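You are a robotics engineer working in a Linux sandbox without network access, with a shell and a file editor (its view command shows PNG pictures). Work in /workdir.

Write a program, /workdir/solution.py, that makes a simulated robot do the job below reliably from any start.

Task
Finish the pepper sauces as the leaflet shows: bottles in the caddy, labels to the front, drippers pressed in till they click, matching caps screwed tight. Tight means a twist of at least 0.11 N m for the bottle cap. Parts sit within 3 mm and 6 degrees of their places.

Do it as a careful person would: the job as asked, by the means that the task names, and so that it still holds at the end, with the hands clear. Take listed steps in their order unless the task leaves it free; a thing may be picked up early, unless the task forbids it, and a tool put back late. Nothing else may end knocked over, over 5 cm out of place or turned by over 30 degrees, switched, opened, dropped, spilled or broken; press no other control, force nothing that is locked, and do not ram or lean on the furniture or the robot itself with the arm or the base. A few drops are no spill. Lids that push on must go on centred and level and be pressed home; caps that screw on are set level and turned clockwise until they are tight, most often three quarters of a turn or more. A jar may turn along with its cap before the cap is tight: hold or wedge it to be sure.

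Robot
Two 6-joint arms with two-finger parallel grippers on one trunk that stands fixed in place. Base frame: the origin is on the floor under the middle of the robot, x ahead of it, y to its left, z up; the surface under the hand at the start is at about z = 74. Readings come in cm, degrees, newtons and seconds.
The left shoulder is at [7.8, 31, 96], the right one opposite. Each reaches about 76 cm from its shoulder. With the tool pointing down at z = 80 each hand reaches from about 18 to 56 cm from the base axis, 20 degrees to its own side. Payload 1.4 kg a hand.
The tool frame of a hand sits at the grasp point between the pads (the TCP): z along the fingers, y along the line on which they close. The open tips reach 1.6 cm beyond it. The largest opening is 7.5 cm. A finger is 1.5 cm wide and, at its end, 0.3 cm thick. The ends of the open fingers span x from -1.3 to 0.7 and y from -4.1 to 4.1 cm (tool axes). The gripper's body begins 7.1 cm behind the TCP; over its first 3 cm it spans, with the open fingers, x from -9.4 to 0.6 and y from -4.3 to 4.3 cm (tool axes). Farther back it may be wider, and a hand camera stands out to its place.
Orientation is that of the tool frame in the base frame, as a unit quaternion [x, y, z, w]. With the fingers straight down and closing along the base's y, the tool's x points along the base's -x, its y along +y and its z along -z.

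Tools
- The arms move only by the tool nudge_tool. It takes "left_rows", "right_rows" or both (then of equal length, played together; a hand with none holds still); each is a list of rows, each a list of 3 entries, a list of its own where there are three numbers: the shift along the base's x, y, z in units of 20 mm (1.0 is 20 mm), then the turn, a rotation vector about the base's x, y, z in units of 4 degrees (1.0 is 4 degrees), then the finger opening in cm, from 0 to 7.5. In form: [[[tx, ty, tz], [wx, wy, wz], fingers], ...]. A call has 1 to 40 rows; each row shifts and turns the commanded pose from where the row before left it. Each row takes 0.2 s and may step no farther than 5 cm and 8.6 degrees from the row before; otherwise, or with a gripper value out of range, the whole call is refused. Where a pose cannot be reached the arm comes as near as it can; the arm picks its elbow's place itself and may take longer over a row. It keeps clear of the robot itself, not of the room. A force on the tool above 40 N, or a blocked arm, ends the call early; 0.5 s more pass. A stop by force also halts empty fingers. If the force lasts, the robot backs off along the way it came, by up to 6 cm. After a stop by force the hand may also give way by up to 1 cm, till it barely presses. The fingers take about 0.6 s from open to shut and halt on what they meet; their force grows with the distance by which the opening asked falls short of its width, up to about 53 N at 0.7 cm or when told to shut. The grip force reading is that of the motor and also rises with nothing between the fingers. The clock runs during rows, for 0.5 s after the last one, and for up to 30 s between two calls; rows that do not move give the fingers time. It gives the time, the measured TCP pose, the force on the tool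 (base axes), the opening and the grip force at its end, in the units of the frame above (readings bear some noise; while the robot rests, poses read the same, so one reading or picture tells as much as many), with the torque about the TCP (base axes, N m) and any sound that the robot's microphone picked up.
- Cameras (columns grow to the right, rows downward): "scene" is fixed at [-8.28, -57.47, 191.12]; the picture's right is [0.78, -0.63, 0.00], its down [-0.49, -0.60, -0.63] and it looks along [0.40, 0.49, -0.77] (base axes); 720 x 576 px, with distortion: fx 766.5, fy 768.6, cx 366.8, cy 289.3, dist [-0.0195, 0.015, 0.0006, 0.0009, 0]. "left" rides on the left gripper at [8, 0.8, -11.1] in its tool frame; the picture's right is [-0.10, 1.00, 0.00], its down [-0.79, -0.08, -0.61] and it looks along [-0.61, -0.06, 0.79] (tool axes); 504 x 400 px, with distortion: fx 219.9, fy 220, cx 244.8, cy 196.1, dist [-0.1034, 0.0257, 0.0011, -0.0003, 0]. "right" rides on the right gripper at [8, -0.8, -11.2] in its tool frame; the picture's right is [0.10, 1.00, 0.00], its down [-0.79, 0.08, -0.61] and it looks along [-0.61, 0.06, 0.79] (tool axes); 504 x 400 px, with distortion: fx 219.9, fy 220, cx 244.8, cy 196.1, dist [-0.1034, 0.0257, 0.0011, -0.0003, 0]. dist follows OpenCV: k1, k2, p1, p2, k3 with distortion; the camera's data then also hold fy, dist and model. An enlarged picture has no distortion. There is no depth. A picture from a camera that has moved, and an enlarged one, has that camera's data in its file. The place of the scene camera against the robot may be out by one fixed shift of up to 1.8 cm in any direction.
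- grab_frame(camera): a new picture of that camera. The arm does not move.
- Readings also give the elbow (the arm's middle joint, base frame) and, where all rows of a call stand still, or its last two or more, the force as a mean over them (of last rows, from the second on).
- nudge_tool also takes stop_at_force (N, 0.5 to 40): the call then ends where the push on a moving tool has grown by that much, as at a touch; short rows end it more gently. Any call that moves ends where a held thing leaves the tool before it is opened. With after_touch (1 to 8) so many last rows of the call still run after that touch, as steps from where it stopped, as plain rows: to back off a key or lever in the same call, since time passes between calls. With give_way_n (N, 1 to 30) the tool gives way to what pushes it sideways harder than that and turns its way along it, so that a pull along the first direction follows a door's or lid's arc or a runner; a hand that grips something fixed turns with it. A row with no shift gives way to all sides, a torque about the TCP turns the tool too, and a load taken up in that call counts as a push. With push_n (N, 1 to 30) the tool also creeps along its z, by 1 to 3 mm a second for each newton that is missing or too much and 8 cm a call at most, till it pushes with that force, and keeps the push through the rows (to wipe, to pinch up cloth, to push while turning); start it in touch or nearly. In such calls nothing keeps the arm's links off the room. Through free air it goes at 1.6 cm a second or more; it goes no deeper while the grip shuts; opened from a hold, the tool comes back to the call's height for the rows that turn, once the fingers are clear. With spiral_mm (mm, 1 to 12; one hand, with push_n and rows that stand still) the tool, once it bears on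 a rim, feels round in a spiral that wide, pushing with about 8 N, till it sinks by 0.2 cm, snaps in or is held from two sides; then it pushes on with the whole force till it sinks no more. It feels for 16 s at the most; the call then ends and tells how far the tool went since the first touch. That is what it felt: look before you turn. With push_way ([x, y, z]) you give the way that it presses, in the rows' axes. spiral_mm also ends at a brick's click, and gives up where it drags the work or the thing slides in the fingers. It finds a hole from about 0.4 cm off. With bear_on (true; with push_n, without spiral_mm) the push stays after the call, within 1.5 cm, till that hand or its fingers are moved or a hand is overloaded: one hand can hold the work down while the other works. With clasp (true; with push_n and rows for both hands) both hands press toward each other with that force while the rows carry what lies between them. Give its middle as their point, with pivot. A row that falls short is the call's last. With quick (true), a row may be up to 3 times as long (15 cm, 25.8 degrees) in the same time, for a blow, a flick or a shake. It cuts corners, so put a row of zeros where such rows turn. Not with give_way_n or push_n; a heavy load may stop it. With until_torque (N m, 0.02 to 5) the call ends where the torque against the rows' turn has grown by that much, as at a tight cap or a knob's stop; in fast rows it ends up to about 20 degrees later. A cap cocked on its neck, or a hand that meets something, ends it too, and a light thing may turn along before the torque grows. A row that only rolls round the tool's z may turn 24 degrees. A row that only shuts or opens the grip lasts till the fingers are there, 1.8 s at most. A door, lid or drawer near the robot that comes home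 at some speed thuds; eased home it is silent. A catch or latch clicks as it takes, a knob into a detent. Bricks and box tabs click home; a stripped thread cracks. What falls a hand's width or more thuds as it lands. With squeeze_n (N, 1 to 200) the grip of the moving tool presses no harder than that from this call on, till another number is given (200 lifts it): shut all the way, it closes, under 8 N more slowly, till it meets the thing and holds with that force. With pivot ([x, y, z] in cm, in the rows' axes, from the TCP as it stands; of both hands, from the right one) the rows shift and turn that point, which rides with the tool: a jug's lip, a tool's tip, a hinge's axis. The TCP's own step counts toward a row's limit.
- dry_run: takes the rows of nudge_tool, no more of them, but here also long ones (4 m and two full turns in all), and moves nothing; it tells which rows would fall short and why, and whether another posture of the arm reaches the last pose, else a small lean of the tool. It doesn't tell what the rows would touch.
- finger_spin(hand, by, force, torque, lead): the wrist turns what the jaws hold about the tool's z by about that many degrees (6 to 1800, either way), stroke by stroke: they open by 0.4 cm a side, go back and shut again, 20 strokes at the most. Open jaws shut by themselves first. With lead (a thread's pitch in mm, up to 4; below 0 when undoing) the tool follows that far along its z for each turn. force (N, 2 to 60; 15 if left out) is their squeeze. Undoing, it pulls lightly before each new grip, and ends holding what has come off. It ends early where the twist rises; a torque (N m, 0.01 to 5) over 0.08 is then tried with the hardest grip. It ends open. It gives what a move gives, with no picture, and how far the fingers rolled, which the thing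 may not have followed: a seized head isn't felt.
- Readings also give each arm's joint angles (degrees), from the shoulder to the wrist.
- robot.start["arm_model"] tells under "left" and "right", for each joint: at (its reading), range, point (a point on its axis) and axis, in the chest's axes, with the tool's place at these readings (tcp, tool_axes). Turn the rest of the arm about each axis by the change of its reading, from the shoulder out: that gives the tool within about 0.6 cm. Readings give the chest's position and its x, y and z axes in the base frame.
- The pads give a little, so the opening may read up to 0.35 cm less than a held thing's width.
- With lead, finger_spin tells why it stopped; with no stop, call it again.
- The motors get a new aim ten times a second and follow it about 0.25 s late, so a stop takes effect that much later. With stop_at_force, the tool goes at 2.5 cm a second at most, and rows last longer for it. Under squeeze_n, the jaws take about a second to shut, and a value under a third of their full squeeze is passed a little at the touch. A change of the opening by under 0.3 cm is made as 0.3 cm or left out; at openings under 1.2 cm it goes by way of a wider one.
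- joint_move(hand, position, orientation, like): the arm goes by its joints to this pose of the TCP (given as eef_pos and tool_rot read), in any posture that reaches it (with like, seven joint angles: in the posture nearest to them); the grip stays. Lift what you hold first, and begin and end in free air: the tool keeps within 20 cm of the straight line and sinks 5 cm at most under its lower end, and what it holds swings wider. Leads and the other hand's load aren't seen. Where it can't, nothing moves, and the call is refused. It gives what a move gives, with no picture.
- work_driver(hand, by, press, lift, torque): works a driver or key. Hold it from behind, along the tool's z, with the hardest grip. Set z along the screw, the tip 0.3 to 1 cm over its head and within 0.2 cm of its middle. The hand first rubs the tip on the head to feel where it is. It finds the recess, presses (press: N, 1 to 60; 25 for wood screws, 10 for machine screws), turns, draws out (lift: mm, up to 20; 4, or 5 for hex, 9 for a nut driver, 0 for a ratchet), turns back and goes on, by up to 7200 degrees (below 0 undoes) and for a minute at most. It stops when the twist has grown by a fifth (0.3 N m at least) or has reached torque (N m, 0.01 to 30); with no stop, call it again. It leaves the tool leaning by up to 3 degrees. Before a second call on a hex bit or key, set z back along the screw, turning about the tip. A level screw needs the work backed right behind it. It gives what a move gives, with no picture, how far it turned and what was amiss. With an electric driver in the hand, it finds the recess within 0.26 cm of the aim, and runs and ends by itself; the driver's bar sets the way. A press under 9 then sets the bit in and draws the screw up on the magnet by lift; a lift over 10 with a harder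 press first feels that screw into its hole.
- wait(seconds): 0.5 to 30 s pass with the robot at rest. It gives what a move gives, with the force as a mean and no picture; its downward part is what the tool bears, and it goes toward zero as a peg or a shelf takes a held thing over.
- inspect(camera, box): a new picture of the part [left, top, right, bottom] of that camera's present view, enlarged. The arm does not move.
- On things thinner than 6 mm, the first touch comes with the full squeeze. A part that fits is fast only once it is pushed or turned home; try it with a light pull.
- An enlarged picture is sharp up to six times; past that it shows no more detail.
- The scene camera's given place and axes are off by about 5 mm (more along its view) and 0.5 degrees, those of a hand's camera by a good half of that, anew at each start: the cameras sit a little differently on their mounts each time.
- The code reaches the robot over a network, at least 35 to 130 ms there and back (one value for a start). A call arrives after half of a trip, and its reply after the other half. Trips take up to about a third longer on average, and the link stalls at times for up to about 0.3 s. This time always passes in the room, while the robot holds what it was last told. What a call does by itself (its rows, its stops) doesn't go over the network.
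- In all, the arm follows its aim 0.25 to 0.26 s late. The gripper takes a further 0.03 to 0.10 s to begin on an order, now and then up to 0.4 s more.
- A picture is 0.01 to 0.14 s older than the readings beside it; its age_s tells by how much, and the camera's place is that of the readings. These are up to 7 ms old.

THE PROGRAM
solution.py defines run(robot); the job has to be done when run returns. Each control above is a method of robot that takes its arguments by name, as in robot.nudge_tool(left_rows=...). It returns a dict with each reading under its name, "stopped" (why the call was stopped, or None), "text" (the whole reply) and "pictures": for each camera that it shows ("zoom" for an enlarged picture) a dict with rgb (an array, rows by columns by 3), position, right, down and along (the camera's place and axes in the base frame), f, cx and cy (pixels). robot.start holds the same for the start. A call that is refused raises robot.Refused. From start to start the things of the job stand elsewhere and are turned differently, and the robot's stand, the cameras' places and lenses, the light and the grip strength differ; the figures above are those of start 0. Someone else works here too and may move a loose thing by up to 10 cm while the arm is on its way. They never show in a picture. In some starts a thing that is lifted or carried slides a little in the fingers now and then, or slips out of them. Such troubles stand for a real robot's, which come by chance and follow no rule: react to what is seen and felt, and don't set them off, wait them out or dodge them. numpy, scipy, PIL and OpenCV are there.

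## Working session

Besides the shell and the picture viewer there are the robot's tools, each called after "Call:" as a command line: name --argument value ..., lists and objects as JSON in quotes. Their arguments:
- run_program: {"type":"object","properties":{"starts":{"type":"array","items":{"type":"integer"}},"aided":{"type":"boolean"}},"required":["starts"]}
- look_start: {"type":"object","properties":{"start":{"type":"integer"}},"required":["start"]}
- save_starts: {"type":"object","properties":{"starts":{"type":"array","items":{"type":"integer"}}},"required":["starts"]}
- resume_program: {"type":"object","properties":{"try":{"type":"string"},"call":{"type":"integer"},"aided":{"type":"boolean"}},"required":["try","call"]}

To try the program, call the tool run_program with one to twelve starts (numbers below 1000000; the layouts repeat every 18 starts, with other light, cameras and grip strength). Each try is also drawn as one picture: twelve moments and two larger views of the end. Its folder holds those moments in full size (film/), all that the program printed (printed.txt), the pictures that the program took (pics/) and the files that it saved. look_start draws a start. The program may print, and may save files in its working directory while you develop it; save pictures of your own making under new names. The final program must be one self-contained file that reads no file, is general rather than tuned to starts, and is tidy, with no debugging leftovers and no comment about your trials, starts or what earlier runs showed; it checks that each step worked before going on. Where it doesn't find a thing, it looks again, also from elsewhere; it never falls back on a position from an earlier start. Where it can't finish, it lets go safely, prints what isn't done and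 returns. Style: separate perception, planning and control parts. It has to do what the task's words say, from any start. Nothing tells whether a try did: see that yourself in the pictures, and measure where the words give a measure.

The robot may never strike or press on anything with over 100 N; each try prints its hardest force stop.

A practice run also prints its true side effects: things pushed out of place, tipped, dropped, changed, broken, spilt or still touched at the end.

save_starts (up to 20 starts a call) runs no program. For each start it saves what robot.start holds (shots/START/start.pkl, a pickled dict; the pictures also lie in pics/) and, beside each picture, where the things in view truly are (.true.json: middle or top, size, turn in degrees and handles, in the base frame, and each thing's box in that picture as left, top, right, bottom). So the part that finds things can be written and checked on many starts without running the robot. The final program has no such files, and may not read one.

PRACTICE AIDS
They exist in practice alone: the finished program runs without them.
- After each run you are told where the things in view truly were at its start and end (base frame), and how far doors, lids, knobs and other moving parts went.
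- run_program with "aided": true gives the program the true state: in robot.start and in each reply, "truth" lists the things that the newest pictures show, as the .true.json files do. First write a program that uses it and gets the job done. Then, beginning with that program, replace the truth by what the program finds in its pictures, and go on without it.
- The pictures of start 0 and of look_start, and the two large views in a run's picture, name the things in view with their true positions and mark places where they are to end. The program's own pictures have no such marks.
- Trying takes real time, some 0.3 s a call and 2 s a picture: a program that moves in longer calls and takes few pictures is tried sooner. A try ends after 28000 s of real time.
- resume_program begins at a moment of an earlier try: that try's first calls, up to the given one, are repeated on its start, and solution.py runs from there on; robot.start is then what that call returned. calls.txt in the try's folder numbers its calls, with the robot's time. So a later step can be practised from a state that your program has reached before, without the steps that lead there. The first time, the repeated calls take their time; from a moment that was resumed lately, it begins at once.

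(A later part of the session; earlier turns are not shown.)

```bash
cd /workdir/dev; cat src/f_job.py
```

```text
# ======================================================================================
# The job: handling the parts, step by step
# ======================================================================================

TIGHT = 0.2         # N m beyond what the arm's own friction reads: nearly twice what the task asks for
COCKED, RUN_IN = 200, 630       # a cap that resists before the first of these turns is cocked; by the second it is due to


class Job(Crew):

    def __init__(self, robot):
        super().__init__(robot)
        self.refused = robot.Refused
        self.home = self.bench = None       # where the caddy stood at first, and where it is worked on

    # ---- taking and leaving ----

    def approach(self, arm, thing, grip, grasp):
        """Bring the open fingers round a thing, looking on the way, and shut them."""
        arm.opening, faced = grip.opening, thing.shape is BOTTLE and thing.front is not None
        self.planner.failed.append(thing.pose @ grasp)
        self.move(arm, thing.pose @ grasp @ pose([0, 0, -grip.stops[0]]))
        self.look(arm, thing.base, 3)
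        if np.isinf(self.planner.approach_cost(arm, thing, grip, thing.pose @ grasp)):
            raise Trouble(f"the {thing.name} stands elsewhere than planned for")
        for back in grip.stops[1:]:
            arm.reach(thing.pose @ grasp @ pose([0, 0, -back]), across=0.12, height=0.2 if back < 1 else 0.4, free=back > 0)
            if thing.shape.radius > 4 or back > 2:
                self.look(arm, thing.base)
            if thing.shape.radius < 4 and back < 3 and not self.close_up(arm, thing):
                raise Moved(thing.base)
        arm.reach(thing.pose @ grasp, across=0.12, height=0.18, tries=4, free=thing.shape.kind is not DRIPPER)
        if faced and thing.front is None:
            raise Trouble(f"the {thing.name} has been turned")
        if abs(arm.grip(0, grip.squeeze) - grip.width) > 0.4:
            raise Trouble(f"the fingers missed the {thing.name}")
        self.planner.failed.pop()

    def pick(self, arm, thing, grasp):
        self.approach(arm, thing, GRIPS[thing.shape], grasp)
        thing.put(thing.pose, arm)
        arm.load, arm.snapped = thing, False
        arm.line(shifted(arm.pose, 2 * UP), 0.5)
        self.feel_load(arm)

    def feel_load(self, arm, view=None):
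        """Make sure that the load is still held, and see how it lies in the hand."""
        if not arm.holding:
            raise Trouble(f"the {arm.load.name} slipped out")
        if not self.close_up(arm, arm.load, view):
            raise Trouble(f"the {arm.load.name} has shifted in the hand")

    def let_go(self, arm, opening, back):
        arm.relax()
        arm.grip(opening)
        arm.load = None
        self.withdraw(arm, back)

    def withdraw(self, arm, back):
        """Draw back along the fingers, swinging them forward if the arm cannot rise so far."""
        for swing in (0, 8, 16, 24):
            target = arm.pose @ pose(rotation=turn([0, -swing, 0])) @ pose([0, 0, -back])
            if arm.kinematics.margin(arm.solve(target)) > 0:
                break
        arm.line(target, 1.5)

    def put_down(self, arm, holder=None, seat=None):
        """Set the load down on the table, with a view to its seat if that is given."""
        thing, grip = arm.load, GRIPS[arm.load.shape]
        lie, frame, short = self.planner.stopover(arm, holder, seat)
        self.move(arm, shifted(frame, 2.5 * UP) @ landing(thing, lie, short))
        self.feel_load(arm)
        tool = frame @ landing(thing, lie, short)
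        arm.reach(shifted(tool, UP), across=0.3)
        arm.line(shifted(tool, -0.8 * UP), 0.3, free=False, stop_at_force=10)
        arm.relax()
        thing.put(levelled(arm.pose @ inv(tool) @ frame, lie.middle))
        thing.shape, thing.astray = lie, bool(thing.shape.lean or lie.lean or short)
        self.let_go(arm, grip.opening, grip.stops[0])

    def empty_hands(self, keep=None):
        for arm in self.arms:
            if arm.load not in (None, keep):
                self.put_down(arm)

    def fetch(self, thing, holder, seat):
        """Get a thing into a hand that can set it in its seat, which is a function of the labels read.
        Gives the arm and the seat, turned to suit it."""
        self.empty_hands(keep=thing)
        self.bring_caddy_near()
        for stopovers in range(6):
            if thing.carrier not in self.arms:
                if thing.astray:
                    self.visit(thing)
                    thing.astray = False
                if thing.shape is BOTTLE:
                    self.read_front(thing)
                choice = self.planner.grasp(thing, holder, seat(), 3 * stopovers)
                if choice is None:
                    self.space.widen()
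                    raise Trouble(f"the {thing.name} cannot be grasped")
                self.pick(choice[1], thing, choice[2])
            arm = thing.carrier
            chosen = self.planner.seating(arm, holder, seat(), 2 + 3 * stopovers)
            if chosen is not None:
                return arm, chosen
            self.put_down(arm, holder, seat())
        raise Trouble(f"the {thing.name} cannot be brought to its place")

    # ---- the caddy ----

    def slide(self, target):
        """Slide the empty caddy over the table to a pose; tells whether there is a grip for that."""
        caddy, choice = self.scene.caddy, self.planner.slide_grip(target)
        if choice is None:
            return False
        arm, grip, grasp = choice
        self.approach(arm, caddy, grip, grasp)
        self.home = caddy.pose if self.home is None else self.home
        held = inv(arm.pose) @ caddy.pose
        target = shifted(target, (caddy.pose - target)[2, 3] * UP)
        length = 6 * misfit(target, caddy.pose)
        path = arm.within_reach(glide(caddy.pose, target, np.arange(0.7, length + 1, 0.7) / length) @ inv(held))
        with self.escorting(arm, held):
            arm.follow([arm.joints, *path], free=False)
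        self.let_go(arm, grip.opening, grip.stops[0])
        self.look(arm, caddy, 3)
        return True

    @contextlib.contextmanager
    def escorting(self, arm, held):
        """However the moves within end, the caddy has gone along, lying at `held` from the hand."""
        try:
            yield
        finally:
            frame = arm.pose @ held
            self.scene.caddy.put(upright(place_of(frame), yaw_of(frame), self.scene.caddy.pose[2, 3]))

    def bring_caddy_near(self):
        caddy = self.scene.caddy
        if not self.scene.riders(caddy) and (self.bench is None or misfit(self.bench, caddy.pose) > 0.6):
            self.empty_hands()
            for spot in itertools.islice(self.planner.caddy_spots(), 40):
                if misfit(spot, caddy.pose) < 0.2 or self.slide(spot):
                    break
            self.bench = caddy.pose

    def put_caddy_back(self):
        caddy = self.scene.caddy
        for _ in range(5):
            left, cargo = misfit(self.home, caddy.pose), [thing for thing in self.scene.things if thing.base is caddy]
            choice = self.planner.shove(caddy.pose, self.home, left - 0.2, cargo) if left > 0.75 else None
            if choice is None:
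                break
            arm, arm.opening, tool, motion = choice
            self.move(arm, caddy.pose @ tool @ STANDOFF)
            self.look(arm, caddy, 3)
            arm.reach(caddy.pose @ inv(motion[1]) @ tool, across=0.4, height=0.3)
            with self.escorting(arm, inv(tool)):
                arm.push(caddy.pose @ motion @ tool)
            arm.relax()
            arm.line(arm.pose @ STANDOFF, 1.5)
            self.look(arm, caddy, 3)
        if misfit(self.home, caddy.pose) > 0.9:
            raise Trouble("the caddy is not back in its place")

    # ---- the three steps of the leaflet ----

    def see_seat(self, arm, holder):
        """Measure the held thing and what is to take it; a bottle's neck in the same picture."""
        thing = arm.load
        if holder is self.scene.caddy:
            self.feel_load(arm)
            self.look(arm, holder)
        else:
            view = arm.view(np.vstack([apply(holder.pose, NECK.corners), apply(thing.pose, thing.shape.corners)]), 0.5)
            self.feel_load(arm, view)
            if not self.close_up(arm, holder, view):
                raise Moved(self.scene.caddy)

    def hover(self, arm, holder, entry, height, across):
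        """Bring the held thing to where the shoulder alone will lower it to `entry`, a pose on the holder.
        Tells whether a picture then bears that out."""
        thing = arm.load

        def aim():
            point = apply(thing.local, thing.shape.bottom)
            return shifted(holder.pose @ entry, -arm.arc(point) * height) @ inv(thing.local), point

        way = arm.arc(aim()[1])
        arm.reach(*aim(), across=across, height=0.3, tries=10, way=way)
        self.see_seat(arm, holder)
        miss = arm.miss(*aim())
        return norm(miss[:2] + way[:2] * miss[2]) < 0.12

    @staticmethod
    def has_entered(thing, holder, seat):
        return (thing.pose - holder.pose @ seat)[2, 3] < ENTRY[thing.shape] - 0.35 and apart(thing.pose, holder.pose @ seat) < 0.8

    def insert(self, arm, holder, seat, depth=np.inf):
        """Lower the held thing toward its seat, by at most `depth` from where it begins to go in.
        A camera is least sure of distance, so if the thing catches it is tried nearer and farther."""
        thing = arm.load
        entry, heights = shifted(seat, ENTRY[thing.shape] * UP), HOVERS[thing.shape]
        self.move(arm, shifted(holder.pose @ entry, heights[0] * UP) @ inv(thing.local))
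        self.look(arm, self.scene.caddy, 3)
        self.hover(arm, holder, entry, heights[1], 0.25)
        self.hover(arm, holder, entry, heights[2], 0.12)
        ahead = about_z(heading_of(arm.pose) - yaw_of(holder.pose))[:, 0]
        for nudge in (0, 0, -0.15, 0.15):
            any(self.hover(arm, holder, shifted(entry, nudge * ahead), heights[3], 0.07) for _ in range(3))
            point = apply(thing.local, thing.shape.bottom)
            arm.sink((thing.pose - holder.pose @ entry)[2, 3] + min(depth, ENTRY[thing.shape]), point)
            arm.relax()
            self.see_seat(arm, holder)
            if self.has_entered(thing, holder, seat) or (arm.snapped and thing.shape is DRIPPER):
                return
            arm.jog(arm.dip(-0.6, point))
        raise Trouble(f"the {thing.name} does not go into its place")

    def check_seated(self, thing, arm):
        """Make sure by sight, if need be from elsewhere, that a part sits where it belongs."""
        tried = []
        for _ in range(3):
            if arm is None or tried:
                arm = self.visit(thing, tried=tried)
            view = arm.view(apply(thing.pose, thing.shape.corners), 2.5)
            tried.append(view.eye)
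            if thing.shape is not BOTTLE:
                self.close_up(arm, thing.carrier, view)
            if self.close_up(arm, thing, view) and abs((thing.local - thing.seat)[2, 3]) < 0.9:
                return
        raise Trouble(f"the {thing.name} does not sit in its place")

    def set_bottle(self, colour):
        caddy, bottle, arm = self.scene.caddy, self.scene.bottles[colour], None
        if bottle.carrier is not caddy:
            arm, seat = self.fetch(bottle, caddy, lambda: self.scene.pocket(colour))
            self.insert(arm, caddy, seat, 1.1)
            arm.line(shifted(caddy.pose @ seat, -1.2 * UP) @ inv(bottle.local), 0.4, free=False, stop_at_force=10)
            if (bottle.pose - caddy.pose @ seat)[2, 3] > 0.9:
                raise Trouble(f"the {bottle.name} sticks in its pocket")
            bottle.sit(caddy, seat)
            self.let_go(arm, 5.4, 8)
            self.look(arm, caddy)
        self.check_seated(bottle, arm)

    def set_dripper(self, colour):
        scene, bottle, seat, arm = self.scene, self.scene.bottles[colour], pose(BOTTLE_TOP * UP), None
        begun = scene.riders(bottle) + [thing for thing in scene.drippers if thing.carrier in self.arms]
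        spare = [thing for thing in scene.drippers if thing.known and thing.carrier in (scene.rest, None)]
        if not begun + spare:
            raise Trouble("no dripper is left")
        dripper = begun[0] if begun else min(spare, key=lambda thing: (self.planner.grasp(thing, bottle, seat) or [np.inf])[0])
        if dripper.carrier is not bottle:
            arm, seat = self.fetch(dripper, bottle, lambda: seat)
            try:
                self.insert(arm, bottle, seat)
                if not arm.press(place_of(dripper.local)):
                    raise Trouble("the dripper did not click")
            finally:
                if arm.snapped:     # pulling at it now would lift the bottle
                    dripper.sit(bottle, seat)
                    self.let_go(arm, GRIPS[DRIPPER].opening, 4)
        self.check_seated(dripper, arm)

    def set_cap(self, colour):
        bottle, cap = self.scene.bottles[colour], self.scene.caps[colour]
        if cap.carrier is not bottle:
            arm, seat = self.fetch(cap, bottle, lambda: pose(CAP_LOOSE * UP))
            try:
                self.insert(arm, bottle, seat)
            finally:
                if self.has_entered(cap, bottle, seat):    # its thread may have caught
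                    cap.sit(bottle, seat)
                    self.let_go(arm, GRIPS[CAP].opening, 4)
        self.check_seated(cap, self.tighten(cap))

    def tighten(self, cap):
        """Turn a cap clockwise, stroke by stroke, till it resists. Gives the arm that did."""
        choice, grip = self.planner.stroke(cap), GRIPS[CAP]
        if choice is None:
            raise Trouble(f"the {cap.name} is out of reach for turning")
        arm, tilt, headings = choice
        first, middle, last = headings[[0, len(headings) // 2, -1]]

        def at(heading, swing=0, back=0):
            return hand_pose(apply(cap.pose, grip.point), heading, tilt + swing) @ pose([0, 0, -back])

        def centre(*where):
            arm.reach(at(*where), across=0.15)
            if not self.close_up(arm, cap):
                raise Moved(self.scene.caddy)
            return cap.pose

        arm.opening = grip.opening
        self.move(arm, at(middle, 15, 6))
        self.look(arm, self.scene.caddy, 3)
        centre(middle, 15, 3.5)
        centre(middle)
        start = centre(first)
        idle = np.interp(np.arange(len(headings)), *arm.sweep(at(headings)))
        end, resisted = centre(last), 0
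        for stroke in range(1300 // int(first - last)):
            cap.put(start, cap.carrier)     # the readings' error turns with the wrist, so the cap seems to move along a stroke
            start = centre(first)
            drift = place_of(end - start) if stroke == 0 else drift
            arm.reach(at(first), across=0.1)
            if abs(arm.grip(0, grip.squeeze) - grip.width) > 0.4:
                raise Trouble(f"the fingers missed the {cap.name}")
            steps, twists = arm.sweep(shifted(at(headings), np.linspace(-0.7 * UP, drift - 0.7 * UP, len(headings))), idle, TIGHT)
            cap.turned += first - headings[steps[-1]]
            arm.relax()
            arm.grip(grip.opening)
            resisted = resisted + 1 if twists[-1] >= TIGHT else 0
            if resisted > (cap.turned < RUN_IN):
                break
        arm.line(at(middle))
        self.withdraw(arm, 4)
        if not resisted or cap.turned < COCKED:
            raise Trouble(f"the {cap.name} " + ("sits cocked" if resisted else "does not get tight"))
        cap.sit(cap.carrier, pose(CAP_TIGHT * UP))
        return arm

    # ---- seeing it through ----

    def back_off(self, arm):
        """Get a hand, with what it still holds, clear of the things round it."""
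        arm.relax()
        if arm.load is not None and not arm.holding:
            arm.load.forget()
            arm.load = None
        if arm.load is None and arm.opening == 0:
            arm.grip(min(max(arm.width + 1.6, 4), OPEN))
        if arm.load is not None and arm.load.shape is BOTTLE:     # it may be in a pocket
            arm.lift(max(TABLE + CADDY_TOP + GRIPS[BOTTLE].point[2] + 1.5 - arm.pose[2, 3], 0))
        for _ in range(3):
            if self.space.clearance(arm, arm.joints[None], arm.width, arm.load)[0] > 1.2 and arm.pose[2, 3] > TABLE + 5:
                break
            if arm.load is None:
                self.withdraw(arm, 3.5)
            else:
                arm.lift(2.5)

    def recover(self, trouble):
        """Get the hands clear after a step that failed, and forget where a thing was that has got away."""
        for arm in self.arms:
            self.back_off(arm)
        if isinstance(trouble, Moved):
            self.find_again(trouble.thing)

    def attempt(self, *steps):
        """Do some steps, and start them over if one fails. Tells whether they are done."""
        for _ in range(6):
            try:
                for step in steps:
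                    step()
                return True
            except (Trouble, self.refused) as trouble:
                print("Starting over:", trouble)
                with contextlib.suppress(Trouble, self.refused):
                    self.recover(trouble)
        return False

    def finish(self):
        self.empty_hands()
        for arm in self.arms:
            self.park(arm)

    def assemble(self):
        """Go through the leaflet's steps, each for all three sauces. Gives what is not done."""
        stages = {"set the {} bottle in the caddy": self.set_bottle, "press a dripper into the {} bottle": self.set_dripper,
                  "screw the {} cap tight": self.set_cap}
        undone = [text.format(colour) for text in stages for colour in COLOURS]
        if self.attempt(self.survey):
            for text, step in stages.items():
                parts = self.scene.caps if step == self.set_cap else self.scene.bottles
                colours = sorted(COLOURS, key=lambda colour: self.planner.remoteness(parts[colour]) if parts[colour].known else 0)
                for colour in colours * 2:
                    if text.format(colour) in undone and self.attempt(self.search, functools.partial(step, colour)):
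                        undone.remove(text.format(colour))
                if any(text.format(colour) in undone for colour in COLOURS):
                    break
        return undone

    def do(self):
        """Gives the steps that are not done."""
        undone = self.assemble()
        self.attempt(self.empty_hands)
        if self.home is not None and not self.attempt(self.search, self.put_caddy_back):
            undone.append("put the caddy back")
        if not self.attempt(self.finish):
            undone.append("take the hands clear")
        return undone


def run(robot):
    undone = Job(robot).do()
    print("Not done: " + "; ".join(undone) if undone else "The pepper sauces are finished.")
```

```bash
cd /workdir/dev; cat src/d_control.py src/e_looking.py
```

```text
# ======================================================================================
# Control: moving the soft arms, and their cameras
# ======================================================================================

FRICTION = np.array([0.4, 1.0, 0.85, 0.62, 0.5, 0.52])  # degrees that an aim leads before a joint follows
SLIP = np.array([0.15, 0.25, 0.3, 0.2, 0.18, 0.2])      # how unevenly it follows then
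STIFFNESS = np.array([80, 80, 80, 10, 10, 10])          # N m for each radian that a joint yields


class Arm:
    """One arm. Its readings are off by a lean and a shift that it learns from what its camera sees."""

    def __init__(self, robot, side):
        start = robot.start
        self.robot, self.side = robot, side
        chest = pose(start["chest position"], np.array(start["chest axes"]).T)
        self.kinematics = Kinematics(start["arm_model"][side], chest)
        self.joints, self.lead = self.kinematics.rest, np.zeros(6)
        self.error, self.doubt = np.zeros(6), np.diag([2.5, 2.5, 3.0, 1.0, 1.0, 0.8]) ** 2
        self.opening, self.load, self.snapped = OPEN, None, False
        self.outward = 1 if side == "left" else -1
        self.parking = hand_pose([27, 30 * self.outward, 102], 0, 6)
        self.take(start)
        picture = start["pictures"][side]
        self.given_mount = self.mount = inv(self.kinematics.tool) @ camera_pose(picture)
        self.lens = picture["f"], np.array([picture["cx"], picture["cy"]]), np.array(picture["rgb"].shape[1::-1])
        self.wood = wood_colour(View(picture, camera_pose(picture)))
        self.calibrated = False

    # ---- readings ----

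    def take(self, reply):
        side = self.side
        self.width, self.stopped = reply[side + "_grip_width"], reply["stopped"]
        self.listen(reply)
        self.read = pose(reply[side + "_eef_pos"], Rotation.from_quat(reply[side + "_tool_rot"]).as_matrix())
        rounded = np.array(reply[side + "_joint angles"])[JOINTS]
        joints = self.kinematics.inverse(self.read, rounded)
        joints = rounded if np.isnan(joints).any() else joints
        self.lead, self.joints = self.lead - (joints - self.joints), joints
        self.force = np.array(reply[side + "_force"])
        self.twist = reply[side + "_torque"][2]     # N m against a turn that is clockwise from above

    def listen(self, reply):
        heard = [line for line in reply["text"].splitlines() if "heard" in line]
        self.snapped |= any("snap" in line or "click" in line for line in heard)

    def lean_terms(self, tool):
        """The tool's turn for each of the errors: about the arm's radius, across it, and in roll."""
        radial = about_z(self.kinematics.radial(apply(tool, [-4.5, 0, -16])))
        return np.concatenate([radial[..., :2], tool[..., :3, 2:3]], -1)

    def corrected(self, tool, sign=1):
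        lean = turn(sign * self.lean_terms(tool) @ self.error[:3])
        return pose(place_of(tool) + sign * self.error[3:], lean @ tool[..., :3, :3])

    @property
    def pose(self):
        return self.corrected(self.read)

    @property
    def lean_doubt(self):
        return np.sqrt(np.diag(self.doubt)[:2].max())

    @property
    def holding(self):
        return self.load is not None and self.width > GRIPS[self.load.shape].width - 0.7

    def solve(self, target, slack=0.002):
        return self.kinematics.inverse(self.corrected(target, -1), slack=slack)

    def balls(self, joints):
        """The tool's pose, and balls (x, y, z, radius) that cover the camera, the wrist and the forearm."""
        tool, _, points = self.kinematics.forward(joints)
        tool = self.corrected(tool)
        forearm = np.moveaxis(np.linspace(points[..., 2, :], points[..., 3, :], 5), 0, -2)
        middles = np.concatenate([apply(tool, [[8.7, 0, -12], [3, 0, -12], [-4.4, 0, -12]]), points[..., 4:5, :], forearm], -2)
        radii = np.broadcast_to([3.2, 2, 5, 5.3, 5, 5, 5, 5, 5], middles.shape[:-1])
        return tool, np.concatenate([middles, radii[..., None]], -1)

    def learn(self, fit, place, doubt):
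        """Refine the errors from a thing that truly stands upright at `place`, give or take `doubt` sideways.
        Gives its pose anew."""
        in_hand = inv(self.pose) @ fit.frame
        terms, lever = self.lean_terms(self.read), place_of(fit.frame - self.pose)
        rows = np.block([[terms[:2], np.zeros((2, 3))], [np.radians(np.cross(terms.T, lever)).T, np.eye(3)]])
        seen = np.r_[np.degrees(np.cross(fit.frame[:3, 2], UP))[:2], place - place_of(fit.frame)]
        noise = np.diag((np.r_[0.4, 0.4, doubt, doubt, 0.15] + 2 * fit.spread[[3, 4, 0, 1, 2]]) ** 2)
        self.doubt = self.doubt + np.diag([0.3, 0.3, 0.05, 0.15, 0.15, 0.12]) ** 2
        gain = self.doubt @ rows.T @ inv(rows @ self.doubt @ rows.T + noise)
        self.error, self.doubt = self.error + gain @ seen, self.doubt - gain @ rows @ self.doubt
        return self.pose @ in_hand

    # ---- pictures ----

    def view(self, points=None, border=1.0):
        """A picture enlarged round the points, with the hand's own parts marked as blind."""
        f, centre, size = self.lens
        low, high = np.zeros(2), size * [1.0, 0.8]
        if points is not None:
            local = apply(inv(self.pose @ self.mount), points)
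            depth = np.maximum(local[:, 2:], 3.0)
            pixels, pad = f * local[:, :2] / depth + centre, f * border / depth
            half = np.maximum(((pixels + pad).max(0) - (pixels - pad).min(0)) / 2, 30)
            middle = ((pixels + pad).max(0) + (pixels - pad).min(0)) / 2
            half = np.minimum(half, size / 2)
            middle = np.clip(middle, half, size - half)
            low, high = middle - half, middle + half
        reply = self.robot.inspect(camera=self.side, box=np.r_[low, high].tolist())
        picture = reply["pictures"]["zoom"]
        self.listen(reply)
        view = View(picture, self.pose @ self.mount, self.wood)
        grow = 2 * int(view.f * (0.004 if self.calibrated else 0.025) + 2) + 1
        view.blind = cv2.dilate(view.silhouette(hand_shape(round(self.width, 1)), self.pose), np.ones((grow, grow), np.uint8))
        return view

    def calibrate(self):
        """Find where the camera truly sits on the hand, from the tips of the open fingers."""
        in_hand = [[0.52, sign * (self.width / 2 + 0.13), FINGERTIP] for sign in (-1, 1)]
        view = self.view(apply(self.pose, in_hand), 1.5)
        tips = apply(self.pose, in_hand)
        rays = fingertip_rays(view, tips)
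        if rays is not None:
            across = [np.eye(3) - np.outer(ray, ray) / (ray @ ray) for ray in rays]
            eye = np.linalg.solve(sum(across), sum(a @ tip for a, tip in zip(across, tips)))
            miss = norm(across[0] @ (eye - tips[0]))
            place = apply(inv(self.pose), eye)
            if miss < 0.08 and norm(place - self.given_mount[:3, 3]) < 1.2:
                self.mount, self.calibrated = pose(place, self.mount[:3, :3]), True
        return self.calibrated

    # ---- moves ----

    def send(self, aims, sense=None, still=3, **options):
        """Lead the joints through the aims, one row each. `sense` tells which way the joints then
        run through free air: what they lag beyond their friction is sag, and is made up for from then on."""
        start = self.joints
        poses = self.kinematics.forward(np.array([start + self.lead, *aims]))[0]
        rows = []
        for a, b in zip(poses, poses[1:]):
            shift, spin = b[:3, 3] - a[:3, 3], turn_of(b @ inv(a))
            parts = int(max(norm(shift) / 4.9, norm(spin) / 8.5)) + 1
            rows += [[(shift / parts / 2).tolist(), (spin / parts / 4).tolist(), self.opening]] * parts
        rows += [[[0, 0, 0], [0, 0, 0], self.opening]] * still
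        if aims:
            self.lead = aims[-1] - start
        for first in range(0, len(rows), 40):
            self.take(self.robot.nudge_tool(**{self.side + "_rows": rows[first:first + 40]}, **options))
            if self.stopped:
                self.lead = np.zeros(6)
                if "stop_at_force" not in options or "left the tool" in self.stopped:
                    raise Trouble(f"the {self.side} arm was stopped: {self.stopped}")
                return False
        if sense is not None:
            moved = (sense != 0) & (np.abs(self.joints - start) > 0.3)
            self.lead = np.clip(self.lead + 0.6 * moved * (sense * FRICTION - self.lead), -1.7 * FRICTION, 1.7 * FRICTION)
        return True

    def follow(self, path, free=True, **options):
        """Go through joint positions, each aim leading by the friction that its joint has to overcome."""
        aims, last, sense, run = [], self.joints, np.clip(self.lead / FRICTION, -0.6, 0.6), np.zeros(6)
        for joints in path:
            step = np.where(np.abs(joints - last) > SLIP, joints - last, 0)
            run = np.where(step * run < 0, step, run + step)
            sense, last = np.where(step != 0, np.sign(step), sense), last + step
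            aims.append(last + sense * FRICTION)
        aims[-1] = aims[-1] + (path[-1] - last) * (run != 0)
        return self.send(aims, np.sign(run) * (np.abs(run) > 0.8) if free else None, **options)

    def run(self, tools, **options):
        path = self.solve(tools, 0.8)
        if np.isnan(path).any():
            raise Trouble(f"a pose is out of the {self.side} arm's reach")
        return self.follow(path, **options)

    def within_reach(self, tools):
        """Joints for the poses along a way, as far as the arm can follow it."""
        path = self.solve(tools, 0.5)
        return path[~np.isnan(path.cumsum(0)[:, 0])]

    def lift(self, height):
        self.follow([self.joints, *self.within_reach(self.kinematics.straight(self.pose, shifted(self.pose, height * UP), 1.0))])

    def line(self, target, step=2.5, **options):
        """Go straight to a pose, with gentle ends."""
        return self.run(self.kinematics.straight(self.pose, target, step), **options)

    def miss(self, target, point):
        """How far a point riding on the tool, and the tool's turn, are from their target."""
        return np.r_[apply(target, point) - apply(self.pose, point), turn_of(target @ inv(self.pose))]

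    def jacobian(self, point):
        jacobian = self.kinematics.forward(self.joints)[1]
        jacobian[:3] += np.radians(np.cross(jacobian[3:].T, self.pose[:3, :3] @ point)).T
        return jacobian

    def jog(self, step, free=True, **options):
        """Move some joints a little; the others are eased, so that no jolt shakes them loose."""
        sense = np.sign(step)
        urge = np.maximum(FRICTION + np.abs(step), np.minimum(self.lead * sense, 1.7 * FRICTION) + np.maximum(np.abs(step), 0.2))
        aim = self.joints + np.where(step == 0, np.clip(self.lead, -0.3 * FRICTION, 0.3 * FRICTION), sense * urge)
        count = int(np.abs(step).max() / 0.6) + 1
        first = aim - step * (1 - 1 / count)
        aims = [first + (aim - first) * k / max(count - 1, 1) for k in range(count)]
        return self.send(aims, sense if free else None, **options)

    def trim(self, target, point, weights, free):
        """One fine step, by as few joints as will do, for each of them sticks and slips."""
        jacobian, wanted = weights @ self.jacobian(point), weights @ self.miss(target, point)
        choices = []
        for used in itertools.product((False, True), repeat=6):
            step, used = np.zeros(6), np.array(used)
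            step[used] = np.linalg.lstsq(jacobian[:, used], wanted, rcond=None)[0]
            if used.any():
                choices.append((norm(jacobian @ step - wanted) ** 2 + norm(jacobian * SLIP * used) ** 2, step))
        self.jog(min(choices, key=lambda choice: choice[0])[1], free)

    def settle(self, target, point=(0, 0, 0), across=0.08, height=0.25, tries=8, free=True, way=-UP):
        """Trim till the readings put the point within `height` of its level, and within `across` of the line that
        runs through its target along `way`. Tells whether they do."""
        weights = np.diag([1, 1, across / height, 0.045, 0.045, 0.045])
        weights[:2, 2] = way[:2]
        for left in range(tries, -1, -1):
            miss = self.miss(target, point)
            if norm((weights @ miss)[:2]) < across and abs(miss[2]) < height and norm(miss[3:]) < 2.0:
                return True
            if left == 0 or norm(miss[:3]) > 3 or norm(miss[3:]) > 12:
                break
            self.trim(target, point, weights, free)
        return False

    def reach(self, target, point=(0, 0, 0), **tolerances):
        """Go slowly to a pose that is near, and settle there."""
        miss = self.miss(target, point)
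        if (norm(miss[:3]) > 0.6 or norm(miss[3:]) > 4) and not self.line(target, 1.0, stop_at_force=25):
            raise Trouble(f"the {self.side} hand has met something")
        return self.settle(target, point, **tolerances)

    def arc(self, point):
        """Where a point riding on the tool goes for each cm that the shoulder alone lowers it."""
        way = self.jacobian(point)[:3, SHOULDER]
        return way / -way[2]

    def dip(self, depth, point):
        """The step of the shoulder that lowers a point. With the other joints at rest, its path is a sure one."""
        return np.eye(6)[SHOULDER] * -depth / self.jacobian(point)[2, SHOULDER]

    def sink(self, depth, point):
        """Lower gently by the shoulder, till that depth is made good or something holds the tool up."""
        goal = self.pose[2, 3] - depth
        self.jog(self.dip(min(depth, 0.6), point), free=False)
        for _ in range(9):
            before = self.pose[2, 3]
            if before > goal + 0.1:
                self.send([self.joints + self.lead + self.dip(min(0.55, before - goal + 0.1), point)])
            if self.pose[2, 3] <= goal + 0.1 or (before - self.pose[2, 3] < 0.15 and self.force[2] > 6.5) or self.force[2] > 12:
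                break

    def give(self, force, point):
        """How far the joints yield while a point riding on the tool exerts a force."""
        return np.degrees(np.degrees(force @ self.jacobian(point)[:3]) / 100 / STIFFNESS)

    def press(self, point):
        """Press straight down, harder and harder, till something clicks. Each joint is led by just what it yields,
        so that the hand neither tips nor strays."""
        start = self.joints
        for force in range(6, 31, 3):
            if not self.snapped and self.force[2] < 32:
                self.send([start + self.give(-force * UP, point)], still=2)
        return self.snapped

    def push(self, tools):
        """Push something light along with the fingertips, a step at a time. Each aim makes up for what the joints
        yielded before, so that the tips keep their height."""
        way = place_of(tools[1] - tools[0])
        lead = self.give(5 * way / norm(way) + UP, FINGERTIP * UP)
        for joints in self.within_reach(tools):
            if not self.send([joints + lead], still=2, stop_at_force=20) or norm(self.force) > 20:
                raise Trouble(f"the {self.side} hand cannot push any farther")
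            lead += 0.6 * (joints - self.joints)

    def sweep(self, tools, idle=None, limit=np.inf):
        """Turn the hand through poses a few at a time, and one by one while it meets resistance, till the twist is
        `limit` beyond the idle readings. Gives the poses at which it halted, and the twists there."""
        steps, twists = [0], [0.0]
        while steps[-1] < len(tools) - 1 and twists[-1] < limit:
            step = min(steps[-1] + (1 if twists[-1] > limit / 3 else 3), len(tools) - 1)
            self.run(tools[steps[-1] + 1:step + 1], free=False)
            steps.append(step)
            twists.append(self.twist - (0 if idle is None else idle[step]))
        return steps[1:], twists[1:]

    def relax(self):
        """Take the aim back to where the arm is, so that it does not lunge when the fingers let go."""
        self.send([self.joints])

    def grip(self, opening, squeeze=None):
        self.opening = float(opening)
        self.send([], still=4, **({} if squeeze is None else {"squeeze_n": squeeze}))
        return self.width


STANDS = (((27, 30, 102), 0, 6), ((30, 14, 102), 0, 18), ((30, 30, 102), 0, 28), ((36, 20, 104), -25, 25),
          ((26, 8, 102), 30, 15), ((32, 32, 104), 20, 20))      # for the left hand: place, heading and tilt


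class Crew:
    """Both arms with their cameras. One arm works at a time, while the other is parked."""

    def __init__(self, robot):
        self.arms = [Arm(robot, "left"), Arm(robot, "right")]
        self.scene = Scene()
        self.space = Space(self.scene, self.arms)
        self.planner = Planner(self.scene, self.space, self.arms)

    # ---- getting about ----

    def park(self, arm):
        if norm(place_of(arm.pose - arm.parking)) > 3:
            self.travel(arm, arm.parking)

    def travel(self, arm, target):
        path = self.space.way(arm, target)
        if path is None:
            raise Trouble(f"the {arm.side} arm has no clear way")
        arm.follow(path)

    def move(self, arm, target):
        self.park(self.arms[arm is self.arms[0]])
        self.travel(arm, target)

    # ---- measuring ----

    def measure(self, arm, thing, reaches, guess=None, yaws=(-20, 0, 20)):
        """Fit a loose thing round where it is believed to be, reaching farther while the fit is poor.
        Tells whether it is there."""
        scene, guess, found = self.scene, thing.pose if guess is None else guess, []
        for rider in scene.things:
            if rider.seated and rider.base is thing:
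                rider.local = rider.seat

        def examine(frame, reach):
            view = arm.view(apply(frame, thing.shape.corners), reach + 1)
            if thing.astray and reach > 2:
                return scene.identify(view, thing, frame, reach, arm.lean_doubt), view
            return scene.examine(view, thing, frame, reach, yaws if thing.shape.period and reach > 2 else (0,), arm.lean_doubt), view

        expected = thing.shape
        for reach in reaches:
            thing.shape = expected
            fit, view = examine(guess, reach)
            if reach > 2 and fit.score > 0.45 and not (reach < 5 and fit.sure):
                fit, view = examine(fit.frame, 0.6)
            found.append((fit, view, thing.shape))
            if fit.sure:
                break
        fit, view, thing.shape = max(found, key=lambda one: one[0].merit() - 0.01 * apart(one[0].frame, guess))
        if not scene.bears_out(view, thing, fit, not thing.known or apart(fit.frame, guess) > 5, np.sqrt(arm.doubt[5, 5])):
            thing.shape = expected
            return False
        stayed = thing.known and not thing.astray and apart(fit.frame, thing.pose) < 3.5
        if thing.shape.kind is BOTTLE and not (stayed and abs(wrap(yaw_of(fit.frame) - yaw_of(thing.pose))) < 25):
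            thing.faces[:] = 0
        place = place_of(thing.shape.resting(place_of(thing.pose if stayed else fit.frame)))
        thing.put(levelled(arm.learn(fit, place, thing.doubt if stayed else 99), thing.shape.middle))
        thing.doubt, thing.sought = 0.3 + 0.03 * norm(place - arm.pose[:3, 3]) + np.sqrt(arm.doubt[3, 3]), 0
        view.frame = arm.pose @ arm.mount
        if thing.shape in (BOTTLE, CADDY):
            scene.read_faces(view, thing)
        return True

    def close_up(self, arm, thing, view=None):
        """Refine the pose of a thing that is held, or close before the hand. Tells whether it is there."""
        view = view or arm.view(apply(thing.pose, thing.shape.corners), 1)
        fit = self.scene.track_held(view, thing, arm.pose) if thing.carrier is arm else self.scene.track_standing(view, thing)
        if fit.share < 0.45 or (thing.seated and apart(fit.frame, thing.carrier.pose @ thing.seat) > (1.6 if fit.share > 0.8 else 0.9)):
            return False
        thing.put(fit.frame, thing.carrier)
        return True

    # ---- searching ----

    def scan(self, arm, before=None):
        """Look for the missing things in a wide view from where the hand is."""
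        view = arm.view()
        for thing in self.scene.missing():
            view.frame = arm.pose @ arm.mount
            period = thing.shape.period
            for seed in seeds(view, thing, [other for other in self.scene.things if other.known]):
                if before is not None:
                    seed = seed @ spun(yaw_of(before) - period / 2)
                if self.measure(arm, thing, [5 if period < 180 else 8], seed, range(0, period, 15)):
                    break

    def search(self, before=None):
        """Look from one stand after another till nothing is missing."""
        scene = self.scene
        for stands in (STANDS[:3], STANDS[3:]):
            for arm in self.arms:
                for place, heading, tilt in stands:
                    if scene.missing():
                        self.move(arm, hand_pose(np.multiply(place, [1, arm.outward, 1]), heading * arm.outward, tilt))
                        self.calibrate(arm)
                        self.scan(arm, before)
        missing = scene.missing()
        for thing in missing:
            thing.sought += 1
        if missing:
            raise Trouble("not found: " + ", ".join(thing.name for thing in missing))
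        self.space.fence()

    def calibrate(self, arm):
        if not arm.calibrated and arm.width > 7:
            arm.calibrate()

    def look(self, arm, thing, radius=0.6):
        """Measure a loose thing. If it is not where it was, the step has to start over."""
        before = thing.pose
        if not self.measure(arm, thing, [reach for reach in (0.6, 3, 11) if reach >= radius]):
            raise Moved(thing)
        if apart(before, thing.pose) > 4.5:
            self.space.fence()
            raise Trouble(f"the {thing.name} has been moved")

    def find_again(self, thing):
        before, faces = thing.pose, thing.faces.copy()
        thing.forget()
        self.scan(min(self.arms, key=lambda arm: apart(arm.pose, before)), before)
        self.search(before)
        if thing is self.scene.caddy:
            thing.faces = faces

    def visit(self, thing, faces=False, tried=()):
        """Look at a thing from a good point of view; gives the arm that did."""
        views = [(*self.planner.vantage(arm, thing, faces, tried), arm) for arm in self.arms]
        cost, tool, arm = min(views, key=lambda view: view[0] + apart(view[2].pose, thing.pose) / 20)
        if not np.isfinite(cost):
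            raise Trouble(f"no view of the {thing.name}")
        if arm.load is None:
            arm.opening = OPEN
        self.move(arm, tool)
        self.calibrate(arm)
        self.look(arm, thing.base, 3)
        return arm

    def read_front(self, thing):
        """Look at a bottle or at the caddy from further sides, to make out which is its front. Tells whether that is clear."""
        tried = []
        while thing.front is None and len(tried) < 4:
            arm = self.visit(thing, True, tried)
            tried.append(place_of(arm.pose @ arm.mount))
        if thing.front is None and (thing.faces.max() < -0.5 or thing.faces.max() > 0.5):
            thing.faces[:] = 0
        return thing.front is not None

    def survey(self):
        """Find all the parts and the table's near edge."""
        scene = self.scene
        for arm in self.arms:
            self.travel(arm, arm.parking)
        for arm in self.arms:
            self.calibrate(arm)
        self.search()
        for thing in (*scene.bottles.values(), scene.rest, *scene.caps.values(), scene.caddy):
            arm = self.visit(thing)
        nearest = min(apply(thing.pose, thing.shape.foot)[:, 0].min() for thing in scene.loose())
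        self.move(arm, hand_pose([30, 10 * arm.outward, 102], 0, 10))
        scene.near_edge = table_edge(arm.view(), nearest - 1)
        self.space.taken = self.space.occupied()
        self.space.fence()
        if not self.read_front(scene.caddy):
            raise Trouble("the front of the caddy cannot be made out")
```

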